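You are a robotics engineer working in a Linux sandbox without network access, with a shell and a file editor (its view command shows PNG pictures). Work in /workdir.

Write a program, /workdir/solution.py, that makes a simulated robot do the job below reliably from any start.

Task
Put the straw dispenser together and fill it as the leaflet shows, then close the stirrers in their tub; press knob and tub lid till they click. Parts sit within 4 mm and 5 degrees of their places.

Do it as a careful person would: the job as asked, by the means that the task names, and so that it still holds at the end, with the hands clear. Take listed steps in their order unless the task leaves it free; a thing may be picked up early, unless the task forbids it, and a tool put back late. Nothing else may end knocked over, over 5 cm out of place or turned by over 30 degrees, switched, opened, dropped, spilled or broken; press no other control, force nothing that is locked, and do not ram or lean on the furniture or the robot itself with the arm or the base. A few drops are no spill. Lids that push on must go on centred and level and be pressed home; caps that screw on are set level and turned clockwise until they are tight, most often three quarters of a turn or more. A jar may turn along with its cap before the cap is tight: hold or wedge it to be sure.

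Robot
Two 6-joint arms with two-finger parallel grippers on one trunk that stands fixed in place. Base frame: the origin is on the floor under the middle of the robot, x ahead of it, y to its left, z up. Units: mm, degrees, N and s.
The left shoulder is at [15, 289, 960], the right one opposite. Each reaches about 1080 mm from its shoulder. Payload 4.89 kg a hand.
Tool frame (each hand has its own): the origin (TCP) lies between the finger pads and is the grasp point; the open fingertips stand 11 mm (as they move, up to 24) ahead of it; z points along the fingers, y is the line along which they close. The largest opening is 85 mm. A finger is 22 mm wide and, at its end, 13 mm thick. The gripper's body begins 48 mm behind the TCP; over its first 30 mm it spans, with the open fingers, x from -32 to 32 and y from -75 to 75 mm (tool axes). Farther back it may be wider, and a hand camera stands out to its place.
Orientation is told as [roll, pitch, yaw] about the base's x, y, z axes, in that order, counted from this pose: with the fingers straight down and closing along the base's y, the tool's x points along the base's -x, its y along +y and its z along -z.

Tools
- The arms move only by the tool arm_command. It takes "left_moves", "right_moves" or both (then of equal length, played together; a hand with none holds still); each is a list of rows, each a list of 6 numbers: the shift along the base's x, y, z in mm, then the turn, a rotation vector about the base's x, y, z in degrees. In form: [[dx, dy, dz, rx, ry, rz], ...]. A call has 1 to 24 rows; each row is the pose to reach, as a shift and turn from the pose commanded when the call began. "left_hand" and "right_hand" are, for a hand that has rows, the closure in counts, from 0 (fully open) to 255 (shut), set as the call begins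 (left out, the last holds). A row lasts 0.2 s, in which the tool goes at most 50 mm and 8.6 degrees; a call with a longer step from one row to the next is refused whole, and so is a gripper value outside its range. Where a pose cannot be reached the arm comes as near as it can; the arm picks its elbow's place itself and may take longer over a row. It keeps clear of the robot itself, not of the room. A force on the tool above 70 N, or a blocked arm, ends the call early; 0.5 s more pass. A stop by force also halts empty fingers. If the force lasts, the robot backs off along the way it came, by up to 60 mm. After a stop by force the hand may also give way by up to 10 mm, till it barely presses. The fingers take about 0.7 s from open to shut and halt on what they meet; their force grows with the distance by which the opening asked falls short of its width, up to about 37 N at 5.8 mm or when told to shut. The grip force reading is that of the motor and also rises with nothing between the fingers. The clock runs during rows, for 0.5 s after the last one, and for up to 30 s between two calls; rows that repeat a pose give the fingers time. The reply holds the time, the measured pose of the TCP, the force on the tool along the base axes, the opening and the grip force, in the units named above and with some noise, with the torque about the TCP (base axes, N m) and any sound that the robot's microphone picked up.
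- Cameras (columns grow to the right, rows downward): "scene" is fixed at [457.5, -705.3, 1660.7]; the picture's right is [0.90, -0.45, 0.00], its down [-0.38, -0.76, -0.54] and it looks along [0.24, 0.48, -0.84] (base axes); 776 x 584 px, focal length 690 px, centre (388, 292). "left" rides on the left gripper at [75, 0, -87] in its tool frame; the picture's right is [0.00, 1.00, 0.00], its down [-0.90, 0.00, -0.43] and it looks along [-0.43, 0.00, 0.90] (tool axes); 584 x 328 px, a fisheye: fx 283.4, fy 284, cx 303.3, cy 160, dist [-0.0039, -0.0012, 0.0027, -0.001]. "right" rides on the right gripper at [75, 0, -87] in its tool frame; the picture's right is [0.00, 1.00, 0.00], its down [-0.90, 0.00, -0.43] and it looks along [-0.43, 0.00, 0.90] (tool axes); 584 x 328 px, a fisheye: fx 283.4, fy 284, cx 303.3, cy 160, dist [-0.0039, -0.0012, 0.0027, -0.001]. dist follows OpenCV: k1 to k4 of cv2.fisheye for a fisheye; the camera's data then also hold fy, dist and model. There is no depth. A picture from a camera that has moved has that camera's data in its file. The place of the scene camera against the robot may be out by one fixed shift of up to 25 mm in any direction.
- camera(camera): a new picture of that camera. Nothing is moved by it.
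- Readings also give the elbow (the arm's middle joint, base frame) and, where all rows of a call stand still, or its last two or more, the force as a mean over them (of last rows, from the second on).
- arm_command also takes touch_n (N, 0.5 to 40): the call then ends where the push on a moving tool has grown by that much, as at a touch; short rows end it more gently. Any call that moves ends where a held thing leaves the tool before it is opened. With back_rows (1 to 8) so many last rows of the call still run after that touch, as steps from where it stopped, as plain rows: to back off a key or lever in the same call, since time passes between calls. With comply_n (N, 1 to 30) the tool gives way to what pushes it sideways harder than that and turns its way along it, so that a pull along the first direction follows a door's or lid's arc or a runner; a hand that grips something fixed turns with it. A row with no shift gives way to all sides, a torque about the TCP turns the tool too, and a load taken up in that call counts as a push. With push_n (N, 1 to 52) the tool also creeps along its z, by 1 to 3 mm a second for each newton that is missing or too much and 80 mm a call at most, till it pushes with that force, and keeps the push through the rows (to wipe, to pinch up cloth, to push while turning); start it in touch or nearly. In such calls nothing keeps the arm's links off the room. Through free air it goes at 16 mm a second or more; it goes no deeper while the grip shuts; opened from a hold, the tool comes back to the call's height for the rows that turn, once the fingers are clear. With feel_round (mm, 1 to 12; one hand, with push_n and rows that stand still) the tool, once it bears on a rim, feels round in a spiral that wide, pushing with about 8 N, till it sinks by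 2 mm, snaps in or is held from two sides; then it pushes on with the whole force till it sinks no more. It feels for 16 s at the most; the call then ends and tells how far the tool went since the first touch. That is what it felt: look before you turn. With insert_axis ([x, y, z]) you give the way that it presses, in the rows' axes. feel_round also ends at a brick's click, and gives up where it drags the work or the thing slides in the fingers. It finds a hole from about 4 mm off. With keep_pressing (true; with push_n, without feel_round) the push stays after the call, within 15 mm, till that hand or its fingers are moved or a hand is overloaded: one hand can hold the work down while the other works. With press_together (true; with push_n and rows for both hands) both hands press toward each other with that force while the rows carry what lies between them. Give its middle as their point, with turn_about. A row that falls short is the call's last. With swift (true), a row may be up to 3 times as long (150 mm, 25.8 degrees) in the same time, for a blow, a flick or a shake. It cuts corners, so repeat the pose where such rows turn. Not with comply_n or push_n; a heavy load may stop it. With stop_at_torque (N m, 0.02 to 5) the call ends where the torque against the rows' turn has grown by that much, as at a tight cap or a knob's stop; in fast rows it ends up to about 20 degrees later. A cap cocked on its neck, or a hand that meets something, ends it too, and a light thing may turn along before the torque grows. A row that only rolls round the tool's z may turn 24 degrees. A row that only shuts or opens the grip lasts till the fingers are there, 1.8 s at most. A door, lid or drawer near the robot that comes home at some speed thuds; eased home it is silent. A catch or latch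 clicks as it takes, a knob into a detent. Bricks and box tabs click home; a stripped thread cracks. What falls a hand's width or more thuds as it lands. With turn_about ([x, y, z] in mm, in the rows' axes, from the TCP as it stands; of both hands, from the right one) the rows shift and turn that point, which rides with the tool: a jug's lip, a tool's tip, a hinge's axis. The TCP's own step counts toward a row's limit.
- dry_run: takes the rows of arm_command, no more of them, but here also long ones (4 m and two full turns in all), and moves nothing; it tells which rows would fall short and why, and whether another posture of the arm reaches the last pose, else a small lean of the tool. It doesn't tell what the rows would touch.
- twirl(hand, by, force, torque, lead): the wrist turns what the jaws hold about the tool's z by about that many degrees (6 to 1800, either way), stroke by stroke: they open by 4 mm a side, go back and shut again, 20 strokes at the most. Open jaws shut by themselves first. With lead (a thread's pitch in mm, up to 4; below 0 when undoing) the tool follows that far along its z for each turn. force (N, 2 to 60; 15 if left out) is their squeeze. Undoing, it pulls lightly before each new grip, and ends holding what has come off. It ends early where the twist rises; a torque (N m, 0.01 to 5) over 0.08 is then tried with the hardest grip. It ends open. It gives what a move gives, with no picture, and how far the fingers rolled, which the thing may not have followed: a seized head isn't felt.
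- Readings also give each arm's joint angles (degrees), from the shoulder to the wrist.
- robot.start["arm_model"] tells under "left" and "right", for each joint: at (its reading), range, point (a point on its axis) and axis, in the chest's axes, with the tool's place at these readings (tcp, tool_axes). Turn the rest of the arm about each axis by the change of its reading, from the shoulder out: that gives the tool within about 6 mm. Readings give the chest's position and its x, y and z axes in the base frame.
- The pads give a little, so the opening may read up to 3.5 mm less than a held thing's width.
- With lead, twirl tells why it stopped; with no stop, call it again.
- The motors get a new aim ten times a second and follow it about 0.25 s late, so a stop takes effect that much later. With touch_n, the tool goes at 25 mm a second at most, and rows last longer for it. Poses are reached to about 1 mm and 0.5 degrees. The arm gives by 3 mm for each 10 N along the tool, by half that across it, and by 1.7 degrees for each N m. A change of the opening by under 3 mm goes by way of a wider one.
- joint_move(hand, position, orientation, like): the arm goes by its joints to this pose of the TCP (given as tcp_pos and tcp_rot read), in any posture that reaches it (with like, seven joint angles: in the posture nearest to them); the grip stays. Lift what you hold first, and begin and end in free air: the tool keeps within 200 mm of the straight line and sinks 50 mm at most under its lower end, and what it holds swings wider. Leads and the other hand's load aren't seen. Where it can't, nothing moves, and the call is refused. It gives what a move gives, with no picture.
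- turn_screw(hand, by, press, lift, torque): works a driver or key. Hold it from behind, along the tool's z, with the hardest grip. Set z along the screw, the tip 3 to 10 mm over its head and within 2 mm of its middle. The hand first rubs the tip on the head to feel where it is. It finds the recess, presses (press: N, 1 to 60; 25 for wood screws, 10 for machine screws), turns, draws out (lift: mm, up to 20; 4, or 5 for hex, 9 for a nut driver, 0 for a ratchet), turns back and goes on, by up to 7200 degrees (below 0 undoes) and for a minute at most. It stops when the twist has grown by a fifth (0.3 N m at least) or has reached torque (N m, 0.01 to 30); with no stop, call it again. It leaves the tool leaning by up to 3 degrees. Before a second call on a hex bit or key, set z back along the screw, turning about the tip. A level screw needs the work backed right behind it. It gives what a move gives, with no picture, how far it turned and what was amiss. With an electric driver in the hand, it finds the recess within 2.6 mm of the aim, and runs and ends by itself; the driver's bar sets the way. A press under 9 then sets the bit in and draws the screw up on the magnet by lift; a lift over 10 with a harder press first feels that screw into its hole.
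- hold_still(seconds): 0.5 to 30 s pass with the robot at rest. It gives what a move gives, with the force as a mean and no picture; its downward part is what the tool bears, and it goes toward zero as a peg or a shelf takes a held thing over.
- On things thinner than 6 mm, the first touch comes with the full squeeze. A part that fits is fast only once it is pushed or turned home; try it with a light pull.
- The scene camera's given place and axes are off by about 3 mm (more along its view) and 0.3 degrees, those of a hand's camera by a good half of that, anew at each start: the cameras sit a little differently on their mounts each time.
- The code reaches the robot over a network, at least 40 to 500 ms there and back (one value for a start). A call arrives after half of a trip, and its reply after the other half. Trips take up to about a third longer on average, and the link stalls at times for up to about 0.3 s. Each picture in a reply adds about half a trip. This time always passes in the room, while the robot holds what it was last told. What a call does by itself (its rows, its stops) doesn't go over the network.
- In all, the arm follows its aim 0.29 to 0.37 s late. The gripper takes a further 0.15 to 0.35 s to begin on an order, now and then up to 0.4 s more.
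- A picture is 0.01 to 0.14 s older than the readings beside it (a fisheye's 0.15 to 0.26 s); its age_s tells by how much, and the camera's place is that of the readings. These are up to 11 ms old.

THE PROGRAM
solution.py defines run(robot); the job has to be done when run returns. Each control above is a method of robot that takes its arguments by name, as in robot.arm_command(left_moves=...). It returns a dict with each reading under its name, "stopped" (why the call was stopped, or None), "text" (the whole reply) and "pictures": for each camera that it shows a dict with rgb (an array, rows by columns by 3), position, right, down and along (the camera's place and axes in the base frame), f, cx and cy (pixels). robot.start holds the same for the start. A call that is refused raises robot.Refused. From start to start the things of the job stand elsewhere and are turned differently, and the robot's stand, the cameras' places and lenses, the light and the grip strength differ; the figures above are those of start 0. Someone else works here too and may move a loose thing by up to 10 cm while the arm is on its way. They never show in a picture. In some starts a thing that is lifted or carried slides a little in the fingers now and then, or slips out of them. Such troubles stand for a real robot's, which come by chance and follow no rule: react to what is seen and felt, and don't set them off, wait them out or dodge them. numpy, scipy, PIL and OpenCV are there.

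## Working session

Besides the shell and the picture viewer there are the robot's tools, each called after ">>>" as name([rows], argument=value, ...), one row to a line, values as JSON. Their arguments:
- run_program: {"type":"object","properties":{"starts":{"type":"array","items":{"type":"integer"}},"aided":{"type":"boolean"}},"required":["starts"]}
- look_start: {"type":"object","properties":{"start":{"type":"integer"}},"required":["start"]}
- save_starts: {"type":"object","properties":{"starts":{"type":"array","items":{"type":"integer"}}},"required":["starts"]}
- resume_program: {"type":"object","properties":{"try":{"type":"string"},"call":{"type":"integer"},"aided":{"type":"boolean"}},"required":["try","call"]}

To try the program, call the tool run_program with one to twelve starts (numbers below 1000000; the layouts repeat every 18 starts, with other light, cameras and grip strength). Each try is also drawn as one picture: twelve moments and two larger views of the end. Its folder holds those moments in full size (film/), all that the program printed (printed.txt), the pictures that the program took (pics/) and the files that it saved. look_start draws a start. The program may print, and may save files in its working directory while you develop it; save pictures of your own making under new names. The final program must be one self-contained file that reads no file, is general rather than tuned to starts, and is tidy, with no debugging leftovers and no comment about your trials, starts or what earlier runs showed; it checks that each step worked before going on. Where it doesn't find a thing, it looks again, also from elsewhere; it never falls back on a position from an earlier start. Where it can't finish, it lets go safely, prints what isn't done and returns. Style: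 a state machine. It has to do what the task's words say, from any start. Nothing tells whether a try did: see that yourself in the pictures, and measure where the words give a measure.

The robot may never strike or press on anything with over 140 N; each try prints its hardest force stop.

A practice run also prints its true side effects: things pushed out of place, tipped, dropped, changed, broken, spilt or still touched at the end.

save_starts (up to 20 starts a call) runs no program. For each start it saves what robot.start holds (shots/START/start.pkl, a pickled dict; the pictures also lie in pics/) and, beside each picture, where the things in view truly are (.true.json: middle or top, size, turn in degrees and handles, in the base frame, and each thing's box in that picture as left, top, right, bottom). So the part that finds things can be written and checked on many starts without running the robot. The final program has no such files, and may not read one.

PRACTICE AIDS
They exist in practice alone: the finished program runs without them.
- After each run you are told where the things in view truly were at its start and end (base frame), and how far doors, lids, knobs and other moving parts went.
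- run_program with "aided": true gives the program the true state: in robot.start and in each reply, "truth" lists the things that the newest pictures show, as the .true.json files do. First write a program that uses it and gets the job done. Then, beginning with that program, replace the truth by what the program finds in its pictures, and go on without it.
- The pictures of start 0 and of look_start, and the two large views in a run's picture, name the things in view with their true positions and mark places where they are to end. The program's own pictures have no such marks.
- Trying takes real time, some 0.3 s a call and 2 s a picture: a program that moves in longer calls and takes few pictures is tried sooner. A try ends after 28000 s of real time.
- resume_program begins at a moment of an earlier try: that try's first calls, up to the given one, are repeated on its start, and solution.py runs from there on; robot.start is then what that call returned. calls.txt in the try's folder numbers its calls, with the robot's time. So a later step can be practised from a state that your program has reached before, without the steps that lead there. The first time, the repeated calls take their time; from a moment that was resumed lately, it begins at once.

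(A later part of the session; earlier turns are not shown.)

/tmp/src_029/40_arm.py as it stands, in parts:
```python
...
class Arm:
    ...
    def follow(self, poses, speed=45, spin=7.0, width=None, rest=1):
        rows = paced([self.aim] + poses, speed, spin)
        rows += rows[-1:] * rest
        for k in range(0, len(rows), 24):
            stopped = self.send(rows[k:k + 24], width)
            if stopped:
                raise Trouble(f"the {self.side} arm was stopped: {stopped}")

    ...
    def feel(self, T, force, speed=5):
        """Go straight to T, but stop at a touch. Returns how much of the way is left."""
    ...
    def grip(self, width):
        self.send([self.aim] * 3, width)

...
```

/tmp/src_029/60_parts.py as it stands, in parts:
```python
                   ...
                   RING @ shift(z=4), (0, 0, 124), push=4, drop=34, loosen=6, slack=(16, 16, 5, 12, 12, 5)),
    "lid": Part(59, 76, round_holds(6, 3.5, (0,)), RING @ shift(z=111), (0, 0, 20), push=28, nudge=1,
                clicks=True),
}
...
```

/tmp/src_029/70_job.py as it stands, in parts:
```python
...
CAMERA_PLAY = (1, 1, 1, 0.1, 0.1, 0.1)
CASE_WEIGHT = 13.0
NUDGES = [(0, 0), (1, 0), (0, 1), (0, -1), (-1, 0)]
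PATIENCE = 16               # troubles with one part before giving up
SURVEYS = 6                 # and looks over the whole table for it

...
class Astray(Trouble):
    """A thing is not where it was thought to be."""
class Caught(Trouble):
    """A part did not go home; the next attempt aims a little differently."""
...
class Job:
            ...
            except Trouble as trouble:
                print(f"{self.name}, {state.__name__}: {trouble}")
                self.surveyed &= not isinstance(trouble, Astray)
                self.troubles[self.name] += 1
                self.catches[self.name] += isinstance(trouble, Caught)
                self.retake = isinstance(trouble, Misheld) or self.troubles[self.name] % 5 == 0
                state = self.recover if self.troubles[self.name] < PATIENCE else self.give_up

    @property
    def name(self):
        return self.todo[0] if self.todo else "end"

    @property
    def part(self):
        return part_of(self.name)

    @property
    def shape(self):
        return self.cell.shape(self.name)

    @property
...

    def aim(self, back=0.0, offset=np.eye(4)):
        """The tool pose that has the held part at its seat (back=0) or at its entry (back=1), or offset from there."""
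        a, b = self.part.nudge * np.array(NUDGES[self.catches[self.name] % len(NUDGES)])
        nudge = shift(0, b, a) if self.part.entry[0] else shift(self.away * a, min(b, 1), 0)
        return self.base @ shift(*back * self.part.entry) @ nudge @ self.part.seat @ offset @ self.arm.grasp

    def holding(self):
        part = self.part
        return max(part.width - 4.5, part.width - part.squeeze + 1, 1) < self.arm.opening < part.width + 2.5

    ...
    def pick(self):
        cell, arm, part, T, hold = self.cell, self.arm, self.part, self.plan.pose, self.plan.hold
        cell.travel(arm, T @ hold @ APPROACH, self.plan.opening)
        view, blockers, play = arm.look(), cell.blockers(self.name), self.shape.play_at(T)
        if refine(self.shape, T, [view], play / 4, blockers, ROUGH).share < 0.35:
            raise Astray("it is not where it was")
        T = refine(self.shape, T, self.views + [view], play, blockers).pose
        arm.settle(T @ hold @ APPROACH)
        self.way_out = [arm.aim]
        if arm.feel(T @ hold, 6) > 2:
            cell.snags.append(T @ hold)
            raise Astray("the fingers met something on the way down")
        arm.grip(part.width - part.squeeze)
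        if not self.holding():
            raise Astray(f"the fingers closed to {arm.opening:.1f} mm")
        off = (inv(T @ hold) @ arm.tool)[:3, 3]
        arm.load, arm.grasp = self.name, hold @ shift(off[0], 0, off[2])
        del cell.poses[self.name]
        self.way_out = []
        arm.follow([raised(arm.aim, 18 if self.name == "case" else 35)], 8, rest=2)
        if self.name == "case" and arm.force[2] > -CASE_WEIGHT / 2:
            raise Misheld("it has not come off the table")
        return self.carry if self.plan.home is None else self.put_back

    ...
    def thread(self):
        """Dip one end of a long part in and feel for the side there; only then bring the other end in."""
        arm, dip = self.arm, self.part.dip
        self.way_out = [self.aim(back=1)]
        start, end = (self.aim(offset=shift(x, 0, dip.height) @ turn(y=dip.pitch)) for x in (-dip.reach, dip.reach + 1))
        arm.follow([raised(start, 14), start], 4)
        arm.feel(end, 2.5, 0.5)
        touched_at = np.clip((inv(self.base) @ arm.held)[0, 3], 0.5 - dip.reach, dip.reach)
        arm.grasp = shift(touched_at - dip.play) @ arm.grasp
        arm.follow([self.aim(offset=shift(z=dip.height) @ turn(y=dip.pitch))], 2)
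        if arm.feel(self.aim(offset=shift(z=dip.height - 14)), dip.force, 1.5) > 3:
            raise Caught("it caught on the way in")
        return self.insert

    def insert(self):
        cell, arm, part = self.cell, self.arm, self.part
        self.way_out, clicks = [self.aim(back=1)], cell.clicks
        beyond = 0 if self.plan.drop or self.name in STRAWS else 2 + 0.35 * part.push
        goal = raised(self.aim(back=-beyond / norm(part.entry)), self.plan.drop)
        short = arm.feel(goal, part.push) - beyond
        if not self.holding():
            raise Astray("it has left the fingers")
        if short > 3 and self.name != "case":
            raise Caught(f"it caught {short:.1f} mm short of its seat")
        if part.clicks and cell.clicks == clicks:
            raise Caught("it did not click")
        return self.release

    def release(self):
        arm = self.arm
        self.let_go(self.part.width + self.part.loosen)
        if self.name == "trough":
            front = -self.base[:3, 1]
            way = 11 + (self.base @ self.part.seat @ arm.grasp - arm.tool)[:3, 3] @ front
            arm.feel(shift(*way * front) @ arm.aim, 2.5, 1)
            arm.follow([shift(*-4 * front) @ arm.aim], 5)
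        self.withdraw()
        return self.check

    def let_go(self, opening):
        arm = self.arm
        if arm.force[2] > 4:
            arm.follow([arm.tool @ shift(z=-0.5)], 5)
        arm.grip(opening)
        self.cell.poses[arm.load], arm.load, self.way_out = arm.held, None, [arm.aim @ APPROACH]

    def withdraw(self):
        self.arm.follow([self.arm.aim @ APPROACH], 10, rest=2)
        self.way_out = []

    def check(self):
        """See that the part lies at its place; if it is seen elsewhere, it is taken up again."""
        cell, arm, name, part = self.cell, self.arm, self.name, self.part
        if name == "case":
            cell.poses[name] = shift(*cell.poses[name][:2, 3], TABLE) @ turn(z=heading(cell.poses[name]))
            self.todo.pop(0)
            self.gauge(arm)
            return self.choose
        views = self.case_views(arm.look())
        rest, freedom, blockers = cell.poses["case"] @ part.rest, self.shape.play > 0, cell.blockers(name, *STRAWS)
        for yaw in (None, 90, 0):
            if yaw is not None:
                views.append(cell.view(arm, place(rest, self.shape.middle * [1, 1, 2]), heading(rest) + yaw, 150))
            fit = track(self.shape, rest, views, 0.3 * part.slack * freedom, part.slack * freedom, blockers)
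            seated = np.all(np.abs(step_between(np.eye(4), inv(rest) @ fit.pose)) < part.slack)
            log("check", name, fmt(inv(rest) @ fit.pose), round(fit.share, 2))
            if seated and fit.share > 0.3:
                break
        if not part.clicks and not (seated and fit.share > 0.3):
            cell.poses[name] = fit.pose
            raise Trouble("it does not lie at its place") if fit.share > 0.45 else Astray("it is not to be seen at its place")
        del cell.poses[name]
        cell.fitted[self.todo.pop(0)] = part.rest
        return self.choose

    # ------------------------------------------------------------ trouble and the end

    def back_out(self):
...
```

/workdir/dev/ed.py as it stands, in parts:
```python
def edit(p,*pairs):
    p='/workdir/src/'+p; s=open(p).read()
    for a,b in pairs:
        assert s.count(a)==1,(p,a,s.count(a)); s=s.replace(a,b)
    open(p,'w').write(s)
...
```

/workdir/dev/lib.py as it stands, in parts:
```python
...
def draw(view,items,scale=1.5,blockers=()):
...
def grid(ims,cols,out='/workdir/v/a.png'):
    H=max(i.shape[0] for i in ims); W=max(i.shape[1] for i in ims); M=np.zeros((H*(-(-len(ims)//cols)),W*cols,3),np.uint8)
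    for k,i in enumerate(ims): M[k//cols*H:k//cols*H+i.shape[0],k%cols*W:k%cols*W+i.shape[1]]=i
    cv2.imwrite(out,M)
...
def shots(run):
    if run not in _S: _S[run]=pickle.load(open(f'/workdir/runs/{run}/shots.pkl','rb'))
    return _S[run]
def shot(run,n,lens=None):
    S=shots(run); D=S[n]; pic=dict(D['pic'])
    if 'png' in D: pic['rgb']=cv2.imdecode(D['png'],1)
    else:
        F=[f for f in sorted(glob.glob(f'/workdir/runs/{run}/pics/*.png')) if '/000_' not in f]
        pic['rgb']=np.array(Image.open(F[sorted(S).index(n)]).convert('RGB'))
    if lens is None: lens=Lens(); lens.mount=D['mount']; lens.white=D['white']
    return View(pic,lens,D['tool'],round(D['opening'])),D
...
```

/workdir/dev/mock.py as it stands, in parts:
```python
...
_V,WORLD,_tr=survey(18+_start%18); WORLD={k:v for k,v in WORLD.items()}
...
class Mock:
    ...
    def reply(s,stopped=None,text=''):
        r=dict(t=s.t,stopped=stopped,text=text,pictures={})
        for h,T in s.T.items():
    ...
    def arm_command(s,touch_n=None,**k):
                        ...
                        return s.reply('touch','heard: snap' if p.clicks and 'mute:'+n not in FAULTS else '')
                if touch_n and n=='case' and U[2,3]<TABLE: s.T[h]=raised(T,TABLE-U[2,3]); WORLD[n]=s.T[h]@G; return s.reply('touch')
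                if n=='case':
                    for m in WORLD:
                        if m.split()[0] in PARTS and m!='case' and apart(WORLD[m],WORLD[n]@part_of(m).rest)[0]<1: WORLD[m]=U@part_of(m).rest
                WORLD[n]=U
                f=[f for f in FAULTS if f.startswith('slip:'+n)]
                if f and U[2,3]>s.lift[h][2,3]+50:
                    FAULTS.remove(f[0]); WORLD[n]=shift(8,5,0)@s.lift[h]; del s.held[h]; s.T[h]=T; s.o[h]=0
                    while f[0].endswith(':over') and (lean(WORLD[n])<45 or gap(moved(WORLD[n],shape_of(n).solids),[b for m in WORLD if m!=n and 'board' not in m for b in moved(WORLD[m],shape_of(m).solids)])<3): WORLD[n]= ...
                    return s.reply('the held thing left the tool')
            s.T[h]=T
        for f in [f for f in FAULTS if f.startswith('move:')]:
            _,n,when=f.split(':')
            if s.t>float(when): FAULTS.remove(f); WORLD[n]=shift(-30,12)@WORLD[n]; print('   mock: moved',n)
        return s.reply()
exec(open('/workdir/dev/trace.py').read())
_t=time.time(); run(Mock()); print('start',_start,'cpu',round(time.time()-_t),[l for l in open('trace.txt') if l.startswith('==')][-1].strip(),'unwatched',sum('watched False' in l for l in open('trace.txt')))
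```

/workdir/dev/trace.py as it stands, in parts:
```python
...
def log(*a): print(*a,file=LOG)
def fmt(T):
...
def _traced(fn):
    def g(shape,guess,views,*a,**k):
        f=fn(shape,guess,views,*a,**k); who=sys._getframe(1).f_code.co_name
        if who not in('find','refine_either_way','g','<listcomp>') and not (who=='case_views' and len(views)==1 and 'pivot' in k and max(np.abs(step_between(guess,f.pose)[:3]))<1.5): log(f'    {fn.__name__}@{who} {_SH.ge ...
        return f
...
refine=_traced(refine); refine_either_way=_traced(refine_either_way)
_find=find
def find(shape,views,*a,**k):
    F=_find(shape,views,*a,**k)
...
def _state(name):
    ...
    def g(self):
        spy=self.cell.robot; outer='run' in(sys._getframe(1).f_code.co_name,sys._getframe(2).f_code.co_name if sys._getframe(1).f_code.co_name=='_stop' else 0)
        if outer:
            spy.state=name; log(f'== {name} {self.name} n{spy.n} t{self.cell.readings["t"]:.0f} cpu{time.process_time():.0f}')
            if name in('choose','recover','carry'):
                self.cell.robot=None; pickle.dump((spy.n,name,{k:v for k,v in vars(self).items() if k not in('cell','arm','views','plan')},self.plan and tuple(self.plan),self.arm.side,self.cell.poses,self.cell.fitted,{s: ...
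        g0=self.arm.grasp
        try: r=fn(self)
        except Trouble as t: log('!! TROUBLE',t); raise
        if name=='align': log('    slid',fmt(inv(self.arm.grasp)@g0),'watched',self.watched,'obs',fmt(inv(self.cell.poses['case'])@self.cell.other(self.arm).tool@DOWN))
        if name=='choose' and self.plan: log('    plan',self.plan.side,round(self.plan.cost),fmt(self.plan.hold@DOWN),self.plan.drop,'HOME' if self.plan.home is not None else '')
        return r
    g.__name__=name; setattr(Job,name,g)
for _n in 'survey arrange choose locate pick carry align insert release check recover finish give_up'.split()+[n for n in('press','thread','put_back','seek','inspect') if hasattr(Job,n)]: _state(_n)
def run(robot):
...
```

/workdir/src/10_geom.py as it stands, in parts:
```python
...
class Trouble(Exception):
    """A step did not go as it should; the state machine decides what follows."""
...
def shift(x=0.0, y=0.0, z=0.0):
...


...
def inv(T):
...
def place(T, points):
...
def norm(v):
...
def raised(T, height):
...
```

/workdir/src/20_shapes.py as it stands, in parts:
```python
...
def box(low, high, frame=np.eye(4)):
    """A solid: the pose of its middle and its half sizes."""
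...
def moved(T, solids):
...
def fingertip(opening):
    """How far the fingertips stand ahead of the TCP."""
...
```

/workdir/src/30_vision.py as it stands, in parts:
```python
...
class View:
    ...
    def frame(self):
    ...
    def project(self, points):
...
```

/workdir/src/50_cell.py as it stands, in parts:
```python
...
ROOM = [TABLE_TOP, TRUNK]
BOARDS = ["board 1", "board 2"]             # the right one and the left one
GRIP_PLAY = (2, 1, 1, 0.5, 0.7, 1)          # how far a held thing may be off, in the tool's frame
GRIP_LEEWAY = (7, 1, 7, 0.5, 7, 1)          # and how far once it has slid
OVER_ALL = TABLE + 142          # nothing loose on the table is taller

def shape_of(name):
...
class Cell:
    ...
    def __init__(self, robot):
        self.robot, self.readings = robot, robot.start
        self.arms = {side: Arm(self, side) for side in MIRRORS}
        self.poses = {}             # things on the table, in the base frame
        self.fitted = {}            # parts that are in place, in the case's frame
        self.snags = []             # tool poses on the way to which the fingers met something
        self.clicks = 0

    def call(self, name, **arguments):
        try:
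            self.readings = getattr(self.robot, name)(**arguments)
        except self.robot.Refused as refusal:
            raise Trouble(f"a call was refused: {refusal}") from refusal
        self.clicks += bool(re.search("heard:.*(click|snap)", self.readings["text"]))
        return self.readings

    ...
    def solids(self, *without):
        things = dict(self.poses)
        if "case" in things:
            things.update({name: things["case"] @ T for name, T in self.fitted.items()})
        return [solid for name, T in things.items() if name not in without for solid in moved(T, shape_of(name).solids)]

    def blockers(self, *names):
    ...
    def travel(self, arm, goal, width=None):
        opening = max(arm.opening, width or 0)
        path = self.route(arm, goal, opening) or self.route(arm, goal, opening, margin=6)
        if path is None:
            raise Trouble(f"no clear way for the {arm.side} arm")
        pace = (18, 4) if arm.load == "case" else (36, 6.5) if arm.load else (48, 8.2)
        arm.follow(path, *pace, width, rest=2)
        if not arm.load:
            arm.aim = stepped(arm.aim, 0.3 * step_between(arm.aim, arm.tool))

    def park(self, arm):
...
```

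View /workdir/shots/7/pics/000_scene.png

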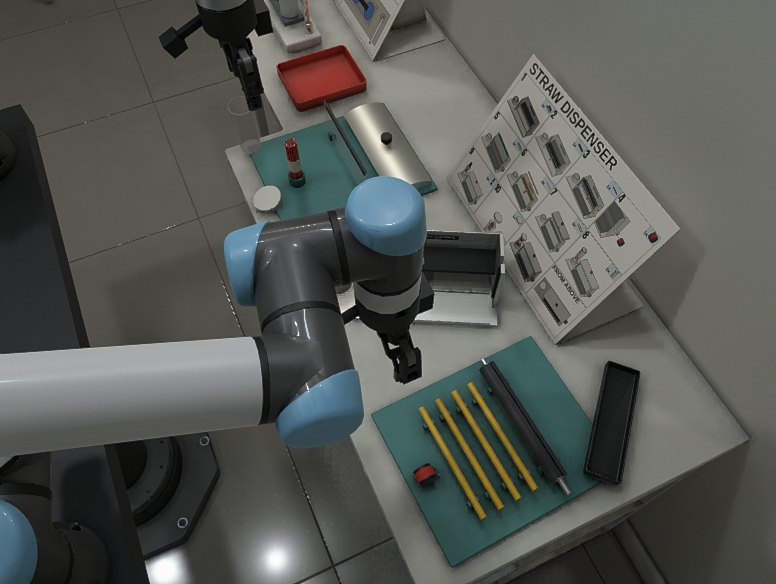

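```bash
cd /workdir; cat > /tmp/e.py <<'E'
exec(open('/workdir/dev/ed.py').read())
edit('50_cell.py',
('''BOARDS = ["board 1", "board 2"]             # the right one and the left one
''','''BOARDS = ["board 1", "board 2"]             # the right one and the left one
NEIGHBOURS = {"board 1": box((-200, -800, 0), (500, -330, 230)),        # beyond the boards stand other people's things
              "board 2": box((-200, 330, 0), (500, 800, 230))}
'''),
("        self.clicks = 0\n","        self.clicked = False        # whether the part in turn has clicked home\n"),
('self.clicks += bool(','self.clicked |= bool('),
('''        return [solid for name, T in things.items() if name not in without for solid in moved(T, shape_of(name).solids)]
''','''        solids = [solid for name, T in things.items() if name not in without for solid in moved(T, shape_of(name).solids)]
        return solids + [(things[name] @ frame, half) for name, (frame, half) in NEIGHBOURS.items() if name in things]
'''))
edit('60_parts.py',('''RING @ shift(z=111), (0, 0, 20), push=28, nudge=1,
                clicks=True),''','''RING @ shift(-1, -0.3, 111), (0, 0, 20), push=28, nudge=1,
                clicks=True),'''))
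edit('70_job.py',
('''        self.way_out, clicks = [self.aim(back=1)], cell.clicks
''','''        self.way_out = [self.aim(back=1)]
'''),
('''        if not self.holding():
            raise Astray("it has left the fingers")
        if short > 3 and self.name != "case":
            raise Caught(f"it caught {short:.1f} mm short of its seat")
        if part.clicks and cell.clicks == clicks:
            raise Caught("it did not click")
        return self.release
''','''        if self.latched:
            return self.release
        if not self.holding():
            raise Astray("it has left the fingers")
        if short > 3 and self.name != "case":
            raise Caught(f"it caught {short:.1f} mm short of its seat")
        if self.name == "knob":
            raise Caught("it did not click")
        return self.release
'''),
('''        self.withdraw()
        return self.check

''','''        self.withdraw()
        return self.press if self.name == "lid" and not self.latched else self.check

    def press(self):
        """Push the lid home with the shut fingertips."""
        arm, top = self.arm, place(self.base @ self.part.seat, LID_TOP)
        above = shift(*(top - arm.aim[:3, 3]) * [1, 1, 0]) @ arm.aim
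        arm.follow([above], 10, width=0, rest=4)
        self.way_out = [above]
        arm.feel(raised(above, top[2] + fingertip(0) - 2 - GIVE * LID_PRESS - above[2, 3]), LID_PRESS)
        arm.follow([above], 8)
        self.way_out = []
        arm.grip(self.part.opening)
        if not self.latched:
            raise Caught("it did not click")
        return self.check

'''),
("2 + 0.35 * part.push","2 + GIVE * part.push"),
('''        cell, arm, part = self.cell, self.arm, self.part
        self.way_out = [self.aim(back=1)]
        beyond''','''        arm, part = self.arm, self.part
        self.way_out = [self.aim(back=1)]
        beyond'''),
("CASE_WEIGHT = 13.0\n","CASE_WEIGHT = 13.0\nGIVE = 0.35                 # of the arm, in mm for each N\nLID_TOP, LID_PRESS = 12 * Z, 35\n"),
('''    def aim(self, back=0.0''','''    @property
    def latched(self):
        return bool(self.todo) and self.part.clicks and self.cell.clicked

    def aim(self, back=0.0'''),
('''        if not part.clicks and not (seated and fit.share > 0.3):''','''        if not self.latched and not (seated and fit.share > 0.3):'''),
('''        cell.fitted[self.todo.pop(0)] = part.rest
''','''        cell.fitted[self.todo.pop(0)], cell.clicked = part.rest, False
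'''),
('''        if not arm.load:
            return self.choose if self.surveyed or not self.todo else self.survey
''','''        if self.latched:
            return self.insert if arm.load else self.check
        if not arm.load:
            return self.choose if self.surveyed or not self.todo else self.survey
'''))
E
python3 /tmp/e.py; python3 - <<'E'
p='/workdir/dev/mock.py'; s=open(p).read()
s=s.replace("            s.T[h]=T\n        for f in","            if touch_n and touch_n>30 and h not in s.held and T[2,3]-24<WORLD['lid'][2,3]+12: s.T[h]=T; return s.reply('touch','' if 'deaf' in FAULTS and not FAULTS.remove('deaf') else 'heard: snap')\n            s.T[h]=T\n        for f in")
open(p,'w').write(s)
E
export OMP_NUM_THREADS=1; (python3 dev/mock.py 7 mute:lid deaf &  python3 dev/mock.py 3 mute:lid slip:trough; wait); grep -A40 "== insert lid" /tmp/mock7/trace.txt | grep -v "@\|pic" | cut -c1-130 | head -40
```

```text
lid, press: it did not click
The dispenser is put together and filled, and the stirrer tub is closed.
start 7 cpu 34 == finish end n326 t580 cpu35 unwatched 0
trough, carry: the right arm was stopped: the held thing left the tool
The dispenser is put together and filled, and the stirrer tub is closed.
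start 3 cpu 50 == finish end n362 t632 cpu51 unwatched 0
== insert lid n294 t525 cpu33
  295 t527 l9T [-174.0 12.7 119.0|-0.0 -0.0 -0.0] F[0. 0. 0.] M[0 0 0] o59 g0
== release lid n295 t527 cpu33
  296 t528 l3 [-174.0 12.7 119.0|-0.0 -0.0 -0.0] F[0. 0. 0.] M[0 0 0] o73.0 g0
  297 t531 l7 [-174.0 12.7 185.7|-0.0 -0.0 -0.0] F[0. 0. 0.] M[0 0 0] o73.0 g0
== press lid n297 t531 cpu33
  298 t532 l5 [-174.0 12.7 185.7|-0.0 -0.0 -0.0] F[0. 0. 0.] M[0 0 0] o0.0 g0
  299 t535 l11T [-174.0 12.7 150.9|-0.0 -0.0 -0.0] F[0. 0. 0.] M[0 0 0] o0.0 g0
  300 t537 l6 [-174.0 12.7 185.7|-0.0 -0.0 -0.0] F[0. 0. 0.] M[0 0 0] o0.0 g0
  301 t538 l3 [-174.0 12.7 185.7|-0.0 -0.0 -0.0] F[0. 0. 0.] M[0 0 0] o76.0 g0
!! TROUBLE it did not click
== recover lid n301 t538 cpu33
== choose lid n301 t538 cpu33
    plan right 13 [-0.0 0.0 21.7|0.0 -0.0 0.0] 0 
== locate lid n301 t538 cpu33
    find lid [614.3 -100.0 859.0|0.0 0.0 -28.0]0.87
    plan right 13 [-0.0 0.0 21.7|0.0 -0.0 0.0] 0 
  307 t551 r15 [-174.0 12.7 185.7|0.0 -0.0 -0.0] F[0. 0. 0.] M[0 0 0] o76.0 g0
  309 t552 r3 [-174.0 12.7 185.7|0.0 -0.0 -0.0] F[0. 0. 0.] M[0 0 0] o76.0 g0
  310 t556 r12T [-174.0 12.7 140.7|0.0 -0.0 -0.0] F[0. 0. 0.] M[0 0 0] o76.0 g0
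  311 t557 r3 [-174.0 12.7 140.7|0.0 -0.0 -0.0] F[0. 0. 0.] M[0 0 0] o59 g0
  312 t559 r7 [-174.0 12.7 154.0|0.0 0.0 -0.0] F[0. 0. 0.] M[0 0 0] o59 g0
== carry lid n312 t559 cpu34
  313 t560 r4 [-173.0 12.7 139.0|0.0 0.0 -0.0] F[0. 0. 0.] M[0 0 0] o59 g0
== align lid n313 t560 cpu34
  315 t565 l17 [-312.0 17.6 230.9|0.0 -46.0 -2.0] F[0. 0. 0.] M[0 0 0] o85.0 g0
  317 t566 r3 [-173.0 12.7 139.0|0.0 0.0 -0.0] F[0. 0. 0.] M[0 0 0] o59 g0
    slid [0.0 -0.0 0.0|0.0 0.0 -0.0] watched True obs [-312.0 17.6 230.9|0.0 -46.0 -2.0]
== insert lid n317 t566 cpu35
  318 t568 r9T [-173.0 12.7 119.0|0.0 0.0 -0.0] F[0. 0. 0.] M[0 0 0] o59 g0
== release lid n318 t568 cpu35
  319 t570 r3 [-173.0 12.7 119.0|0.0 0.0 -0.0] F[0. 0. 0.] M[0 0 0] o73.0 g0
  320 t572 r7 [-173.0 12.7 185.7|0.0 -0.0 -0.0] F[0. 0. 0.] M[0 0 0] o73.0 g0
== press lid n320 t572 cpu35
  321 t573 r5 [-174.0 12.7 185.7|0.0 -0.0 -0.0] F[0. 0. 0.] M[0 0 0] o0.0 g0
  322 t576 r11T [-174.0 12.7 150.9|0.0 -0.0 -0.0] F[0. 0. 0.] M[0 0 0] o0.0 g0 heard: snap
  323 t578 r6 [-174.0 12.7 185.7|0.0 -0.0 -0.0] F[0. 0. 0.] M[0 0 0] o0.0 g0
  324 t580 r3 [-174.0 12.7 185.7|0.0 -0.0 -0.0] F[0. 0. 0.] M[0 0 0] o76.0 g0
== check lid n324 t580 cpu35
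check lid [0.0 0.0 0.0|0.0 0.0 0.0] 0.87
```

```bash
cd /workdir; for d in runs/02[1-9]*; do grep -H -B3 -E "TROUBLE.*(left the|it has left)" $d/trace.txt | grep -E "^[^ ]*-(==|  [0-9]+ t)|TROUBLE" | sed -E 's/runs.//; s/.trace.txt.//; s/ F\[.*\] o/ o/; s/ cpu.*//' | cut -c1-150; done | head -70
```

```text
022_start31  96 t249 r12T [161.8 -275.6 42.6|-0.1 12.6 -36.4] o44.6 g0.0
022_start31  97 t251 r3 [161.8 -275.5 42.7|-0.1 12.5 -36.4] o29.1 g37.1
022_start31  98 t254 r6 [155.4 -271.1 59.8|-0.1 0.5 -36.5] o17.4 g0.1 stopped in row 6 (right hand): the held thing left the tool; the commanded pose 
022_start31!! TROUBLE the right arm was stopped: stopped in row 6 (right hand): the held thing left the tool; the commanded pose is now the measured o
022_start39  120 t321 r12T [267.3 -100.8 44.1|0.1 12.3 -10.1] o44.6 g0.1
022_start39  121 t323 r3 [267.2 -100.9 43.1|0.1 12.3 -10.1] o29.3 g31.9
022_start39  122 t326 r6 [260.7 -100.1 59.2|0.1 0.3 -10.1] o17.9 g0.0 stopped in row 6 (right hand): the held thing left the tool; the commanded pose 
022_start39!! TROUBLE the right arm was stopped: stopped in row 6 (right hand): the held thing left the tool; the commanded pose is now the measured o
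025_start46  121 t304 l7 [-368.7 50.5 42.3|0.5 -0.0 -0.1] o5.5 g38.0
025_start46== carry window n121 t304
025_start46  122 t307 l18 [-249.5 50.5 141.8|0.3 0.2 -0.2] o0.0 g32.6 heard: thud stopped in row 9 (left hand): the held thing left the tool; the comm
025_start46!! TROUBLE the left arm was stopped: stopped in row 9 (left hand): the held thing left the tool; the commanded pose is now the measured one
025_start52  268 t587 l7 [-410.4 284.1 41.3|-0.5 -2.2 -42.3] o24.2 g33.5
025_start52== carry cover n268 t587
025_start52  269 t590 l22 [-268.8 241.2 150.8|-1.2 -1.5 -29.3] o12.5 g0.1 heard: thud stopped in row 11 (left hand): the held thing left the tool; the
025_start52!! TROUBLE the left arm was stopped: stopped in row 11 (left hand): the held thing left the tool; the commanded pose is now the measured on
025_start52  307 t671 l7 [-396.9 284.7 40.2|-0.4 -2.2 -40.4] o24.0 g33.7
025_start52== carry cover n307 t671
025_start52  308 t675 l21 [-18.6 41.3 150.2|0.0 0.1 -2.7] o12.5 g0.0 stopped in row 19 (left hand): the held thing left the tool; the commanded pose i
025_start52!! TROUBLE the left arm was stopped: stopped in row 19 (left hand): the held thing left the tool; the commanded pose is now the measured on
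025_start52== recover cover n405 t920
025_start52== survey cover n405 t920
025_start52  406 t921 l13 [-343.8 12.4 105.9|-1.2 9.1 90.2] o56.1 g2.3 stopped in row 2 (left hand): the held thing left the tool; the commanded pose 
025_start52!! TROUBLE the left arm was stopped: stopped in row 2 (left hand): the held thing left the tool; the commanded pose is now the measured one
026_start58  310 t807 l7 [-242.4 -276.7 43.2|2.7 -2.5 -58.9] o23.8 g24.6
026_start58== carry cover n310 t807
026_start58  311 t810 l18 [-148.3 -125.7 147.7|0.2 -1.9 -31.3] o12.1 g0.0 heard: thud stopped in row 11 (left hand): the held thing left the tool; the
026_start58!! TROUBLE the left arm was stopped: stopped in row 11 (left hand): the held thing left the tool; the commanded pose is now the measured on
026_start60  285 t708 l7 [-365.0 -96.7 41.0|-0.4 0.6 1.9] o23.6 g38.0
026_start60== carry bundle n285 t708
026_start60  286 t712 l14 [-173.1 12.9 135.6|-0.1 0.0 0.0] o12.3 g0.0 heard: thud stopped in row 14 (left hand): the held thing left the tool; the com
026_start60!! TROUBLE the left arm was stopped: stopped in row 14 (left hand): the held thing left the tool; the commanded pose is now the measured on
029_start62  103 t260 r7 [435.6 -32.9 35.9|2.6 0.7 -18.8] o2.6 g21.8
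029_start62== carry trough n103 t260
029_start62  104 t263 r20 [283.0 5.4 151.4|3.5 0.3 -12.1] o0.2 g19.6 stopped in row 11 (right hand): the held thing left the tool; the commanded pose 
029_start62!! TROUBLE the right arm was stopped: stopped in row 11 (right hand): the held thing left the tool; the commanded pose is now the measured 
029_start66  148 t367 l7 [-364.4 -66.4 42.3|0.6 0.4 7.7] o0.1 g28.2
029_start66== carry window n148 t367
029_start66  149 t368 l18 [-364.5 -66.3 42.0|0.6 0.4 7.7] o0.1 g28.7 stopped in row 1 (left hand): the held thing left the tool; the commanded pose is
029_start66!! TROUBLE the left arm was stopped: stopped in row 1 (left hand): the held thing left the tool; the commanded pose is now the measured one
029_start77  83 t226 r7 [-167.1 329.6 36.4|3.6 -3.8 -26.5] o2.8 g32.1
029_start77== carry trough n83 t226
029_start77  84 t229 r21 [-96.1 248.4 155.2|3.7 -2.8 -21.7] o0.0 g26.6 stopped in row 9 (right hand): the held thing left the tool; the commanded pose
029_start77!! TROUBLE the right arm was stopped: stopped in row 9 (right hand): the held thing left the tool; the commanded pose is now the measured ogrep: runs/023_start39/trace.txt: No such file or directory
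grep: runs/024_start52/trace.txt: No such file or directory
```

```bash
cd /workdir; cat > /tmp/e.py <<'E'
exec(open('/workdir/dev/ed.py').read())
edit('70_job.py',
('''        return self.press if self.name == "lid" and not self.latched else self.check
''','''        return self.tick_off if self.latched else self.press if self.name == "lid" else self.check
'''),
('''            raise Caught("it did not click")
        return self.check
''','''            raise Caught("it did not click")
        return self.tick_off
'''),
('''            log("check", name, fmt(inv(rest) @ fit.pose), round(fit.share, 2))
            if seated and fit.share > 0.3:
                break
        if not self.latched and not (seated and fit.share > 0.3):
            cell.poses[name] = fit.pose
            raise Trouble("it does not lie at its place") if fit.share > 0.45 else Astray("it is not to be seen at its place")
        del cell.poses[name]
        cell.fitted[self.todo.pop(0)], cell.clicked = part.rest, False
        return self.choose
''','''            if seated and fit.share > 0.3:
                return self.tick_off
        cell.poses[name] = fit.pose
        raise Trouble("it does not lie at its place") if fit.share > 0.45 else Astray("it is not to be seen at its place")

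    def tick_off(self):
        del self.cell.poses[self.name]
        self.cell.fitted[self.name], self.cell.clicked = self.part.rest, False
        self.todo.pop(0)
        return self.choose
'''),
("return self.insert if arm.load else self.check","return self.insert if arm.load else self.tick_off"))
p='/workdir/dev/trace.py'; s=open(p).read()
s=s.replace("_find=find\n","""_track=track
def track(shape,guess,*a,**k):
    f=_track(shape,guess,*a,**k)
    if sys._getframe(1).f_code.co_name!='align': log('    tracked',fmt(inv(guess)@f.pose),round(f.share,2))
    return f
_find=find
""").replace("if who not in('find',","if who not in('track','find',").replace("'seek','inspect'","'hand_over','tick_off'")
s=s.replace("        if name=='align': log(","        if name=='align': log(")
open(p,'w').write(s)
E
python3 /tmp/e.py; cat > dev/q.py <<'E'
exec(open('/workdir/dev/lib.py').read())
ims=[]
for run,key,after in(('025_start46','window',122),('025_start52','cover',308)):
    S=shots(run); L=[]
    for n,D in S.items():
        if n>after:
            t=[t for t in D['truth'] or [] if key in t['name']]
            if t:
                c=np.array(t[0]['centre']); v,_=shot(run,n); uv=v.project(c); d=norm(v.frame[:3,3]-c)
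                if 60<uv[0]<520 and 50<uv[1]<270: L.append((d,n,t[0]))
    L.sort(key=lambda a:a[0]); print(run,[(round(d),n) for d,n,_ in L][:12],L[0][2])
    ims+=[draw(shot(run,n)[0],[],1.6) for _,n,_ in (L[0],L[2],L[len(L)//2])]
grid([ims[k] for k in(0,3,1,4,2,5)],2)
E
python3 dev/q.py
```

```text
025_start46 [(319, 150), (321, 146), (420, 142), (424, 230), (427, 174), (433, 258), (441, 202), (448, 286), (494, 282), (495, 198), (499, 254), (501, 170)] {'name': 'dispenser window', 'centre': [753.0, 314.0, 760.0], 'size': [222.0, 6.0, 83.0], 'yaw': -90.0, 'tilt': 103, 'foot_top_z': [748.0, 773.0]}
025_start52 [(209, 369), (212, 439), (221, 367), (223, 437), (306, 394), (308, 398), (311, 396), (469, 332), (496, 373), (505, 313), (507, 384), (523, 324)] {'name': 'dispenser cover', 'centre': [913.0, -64.0, 764.0], 'size': [243.0, 92.0, 46.0], 'yaw': 89.0, 'tilt': 137, 'foot_top_z': [716.0, 812.0]}
```

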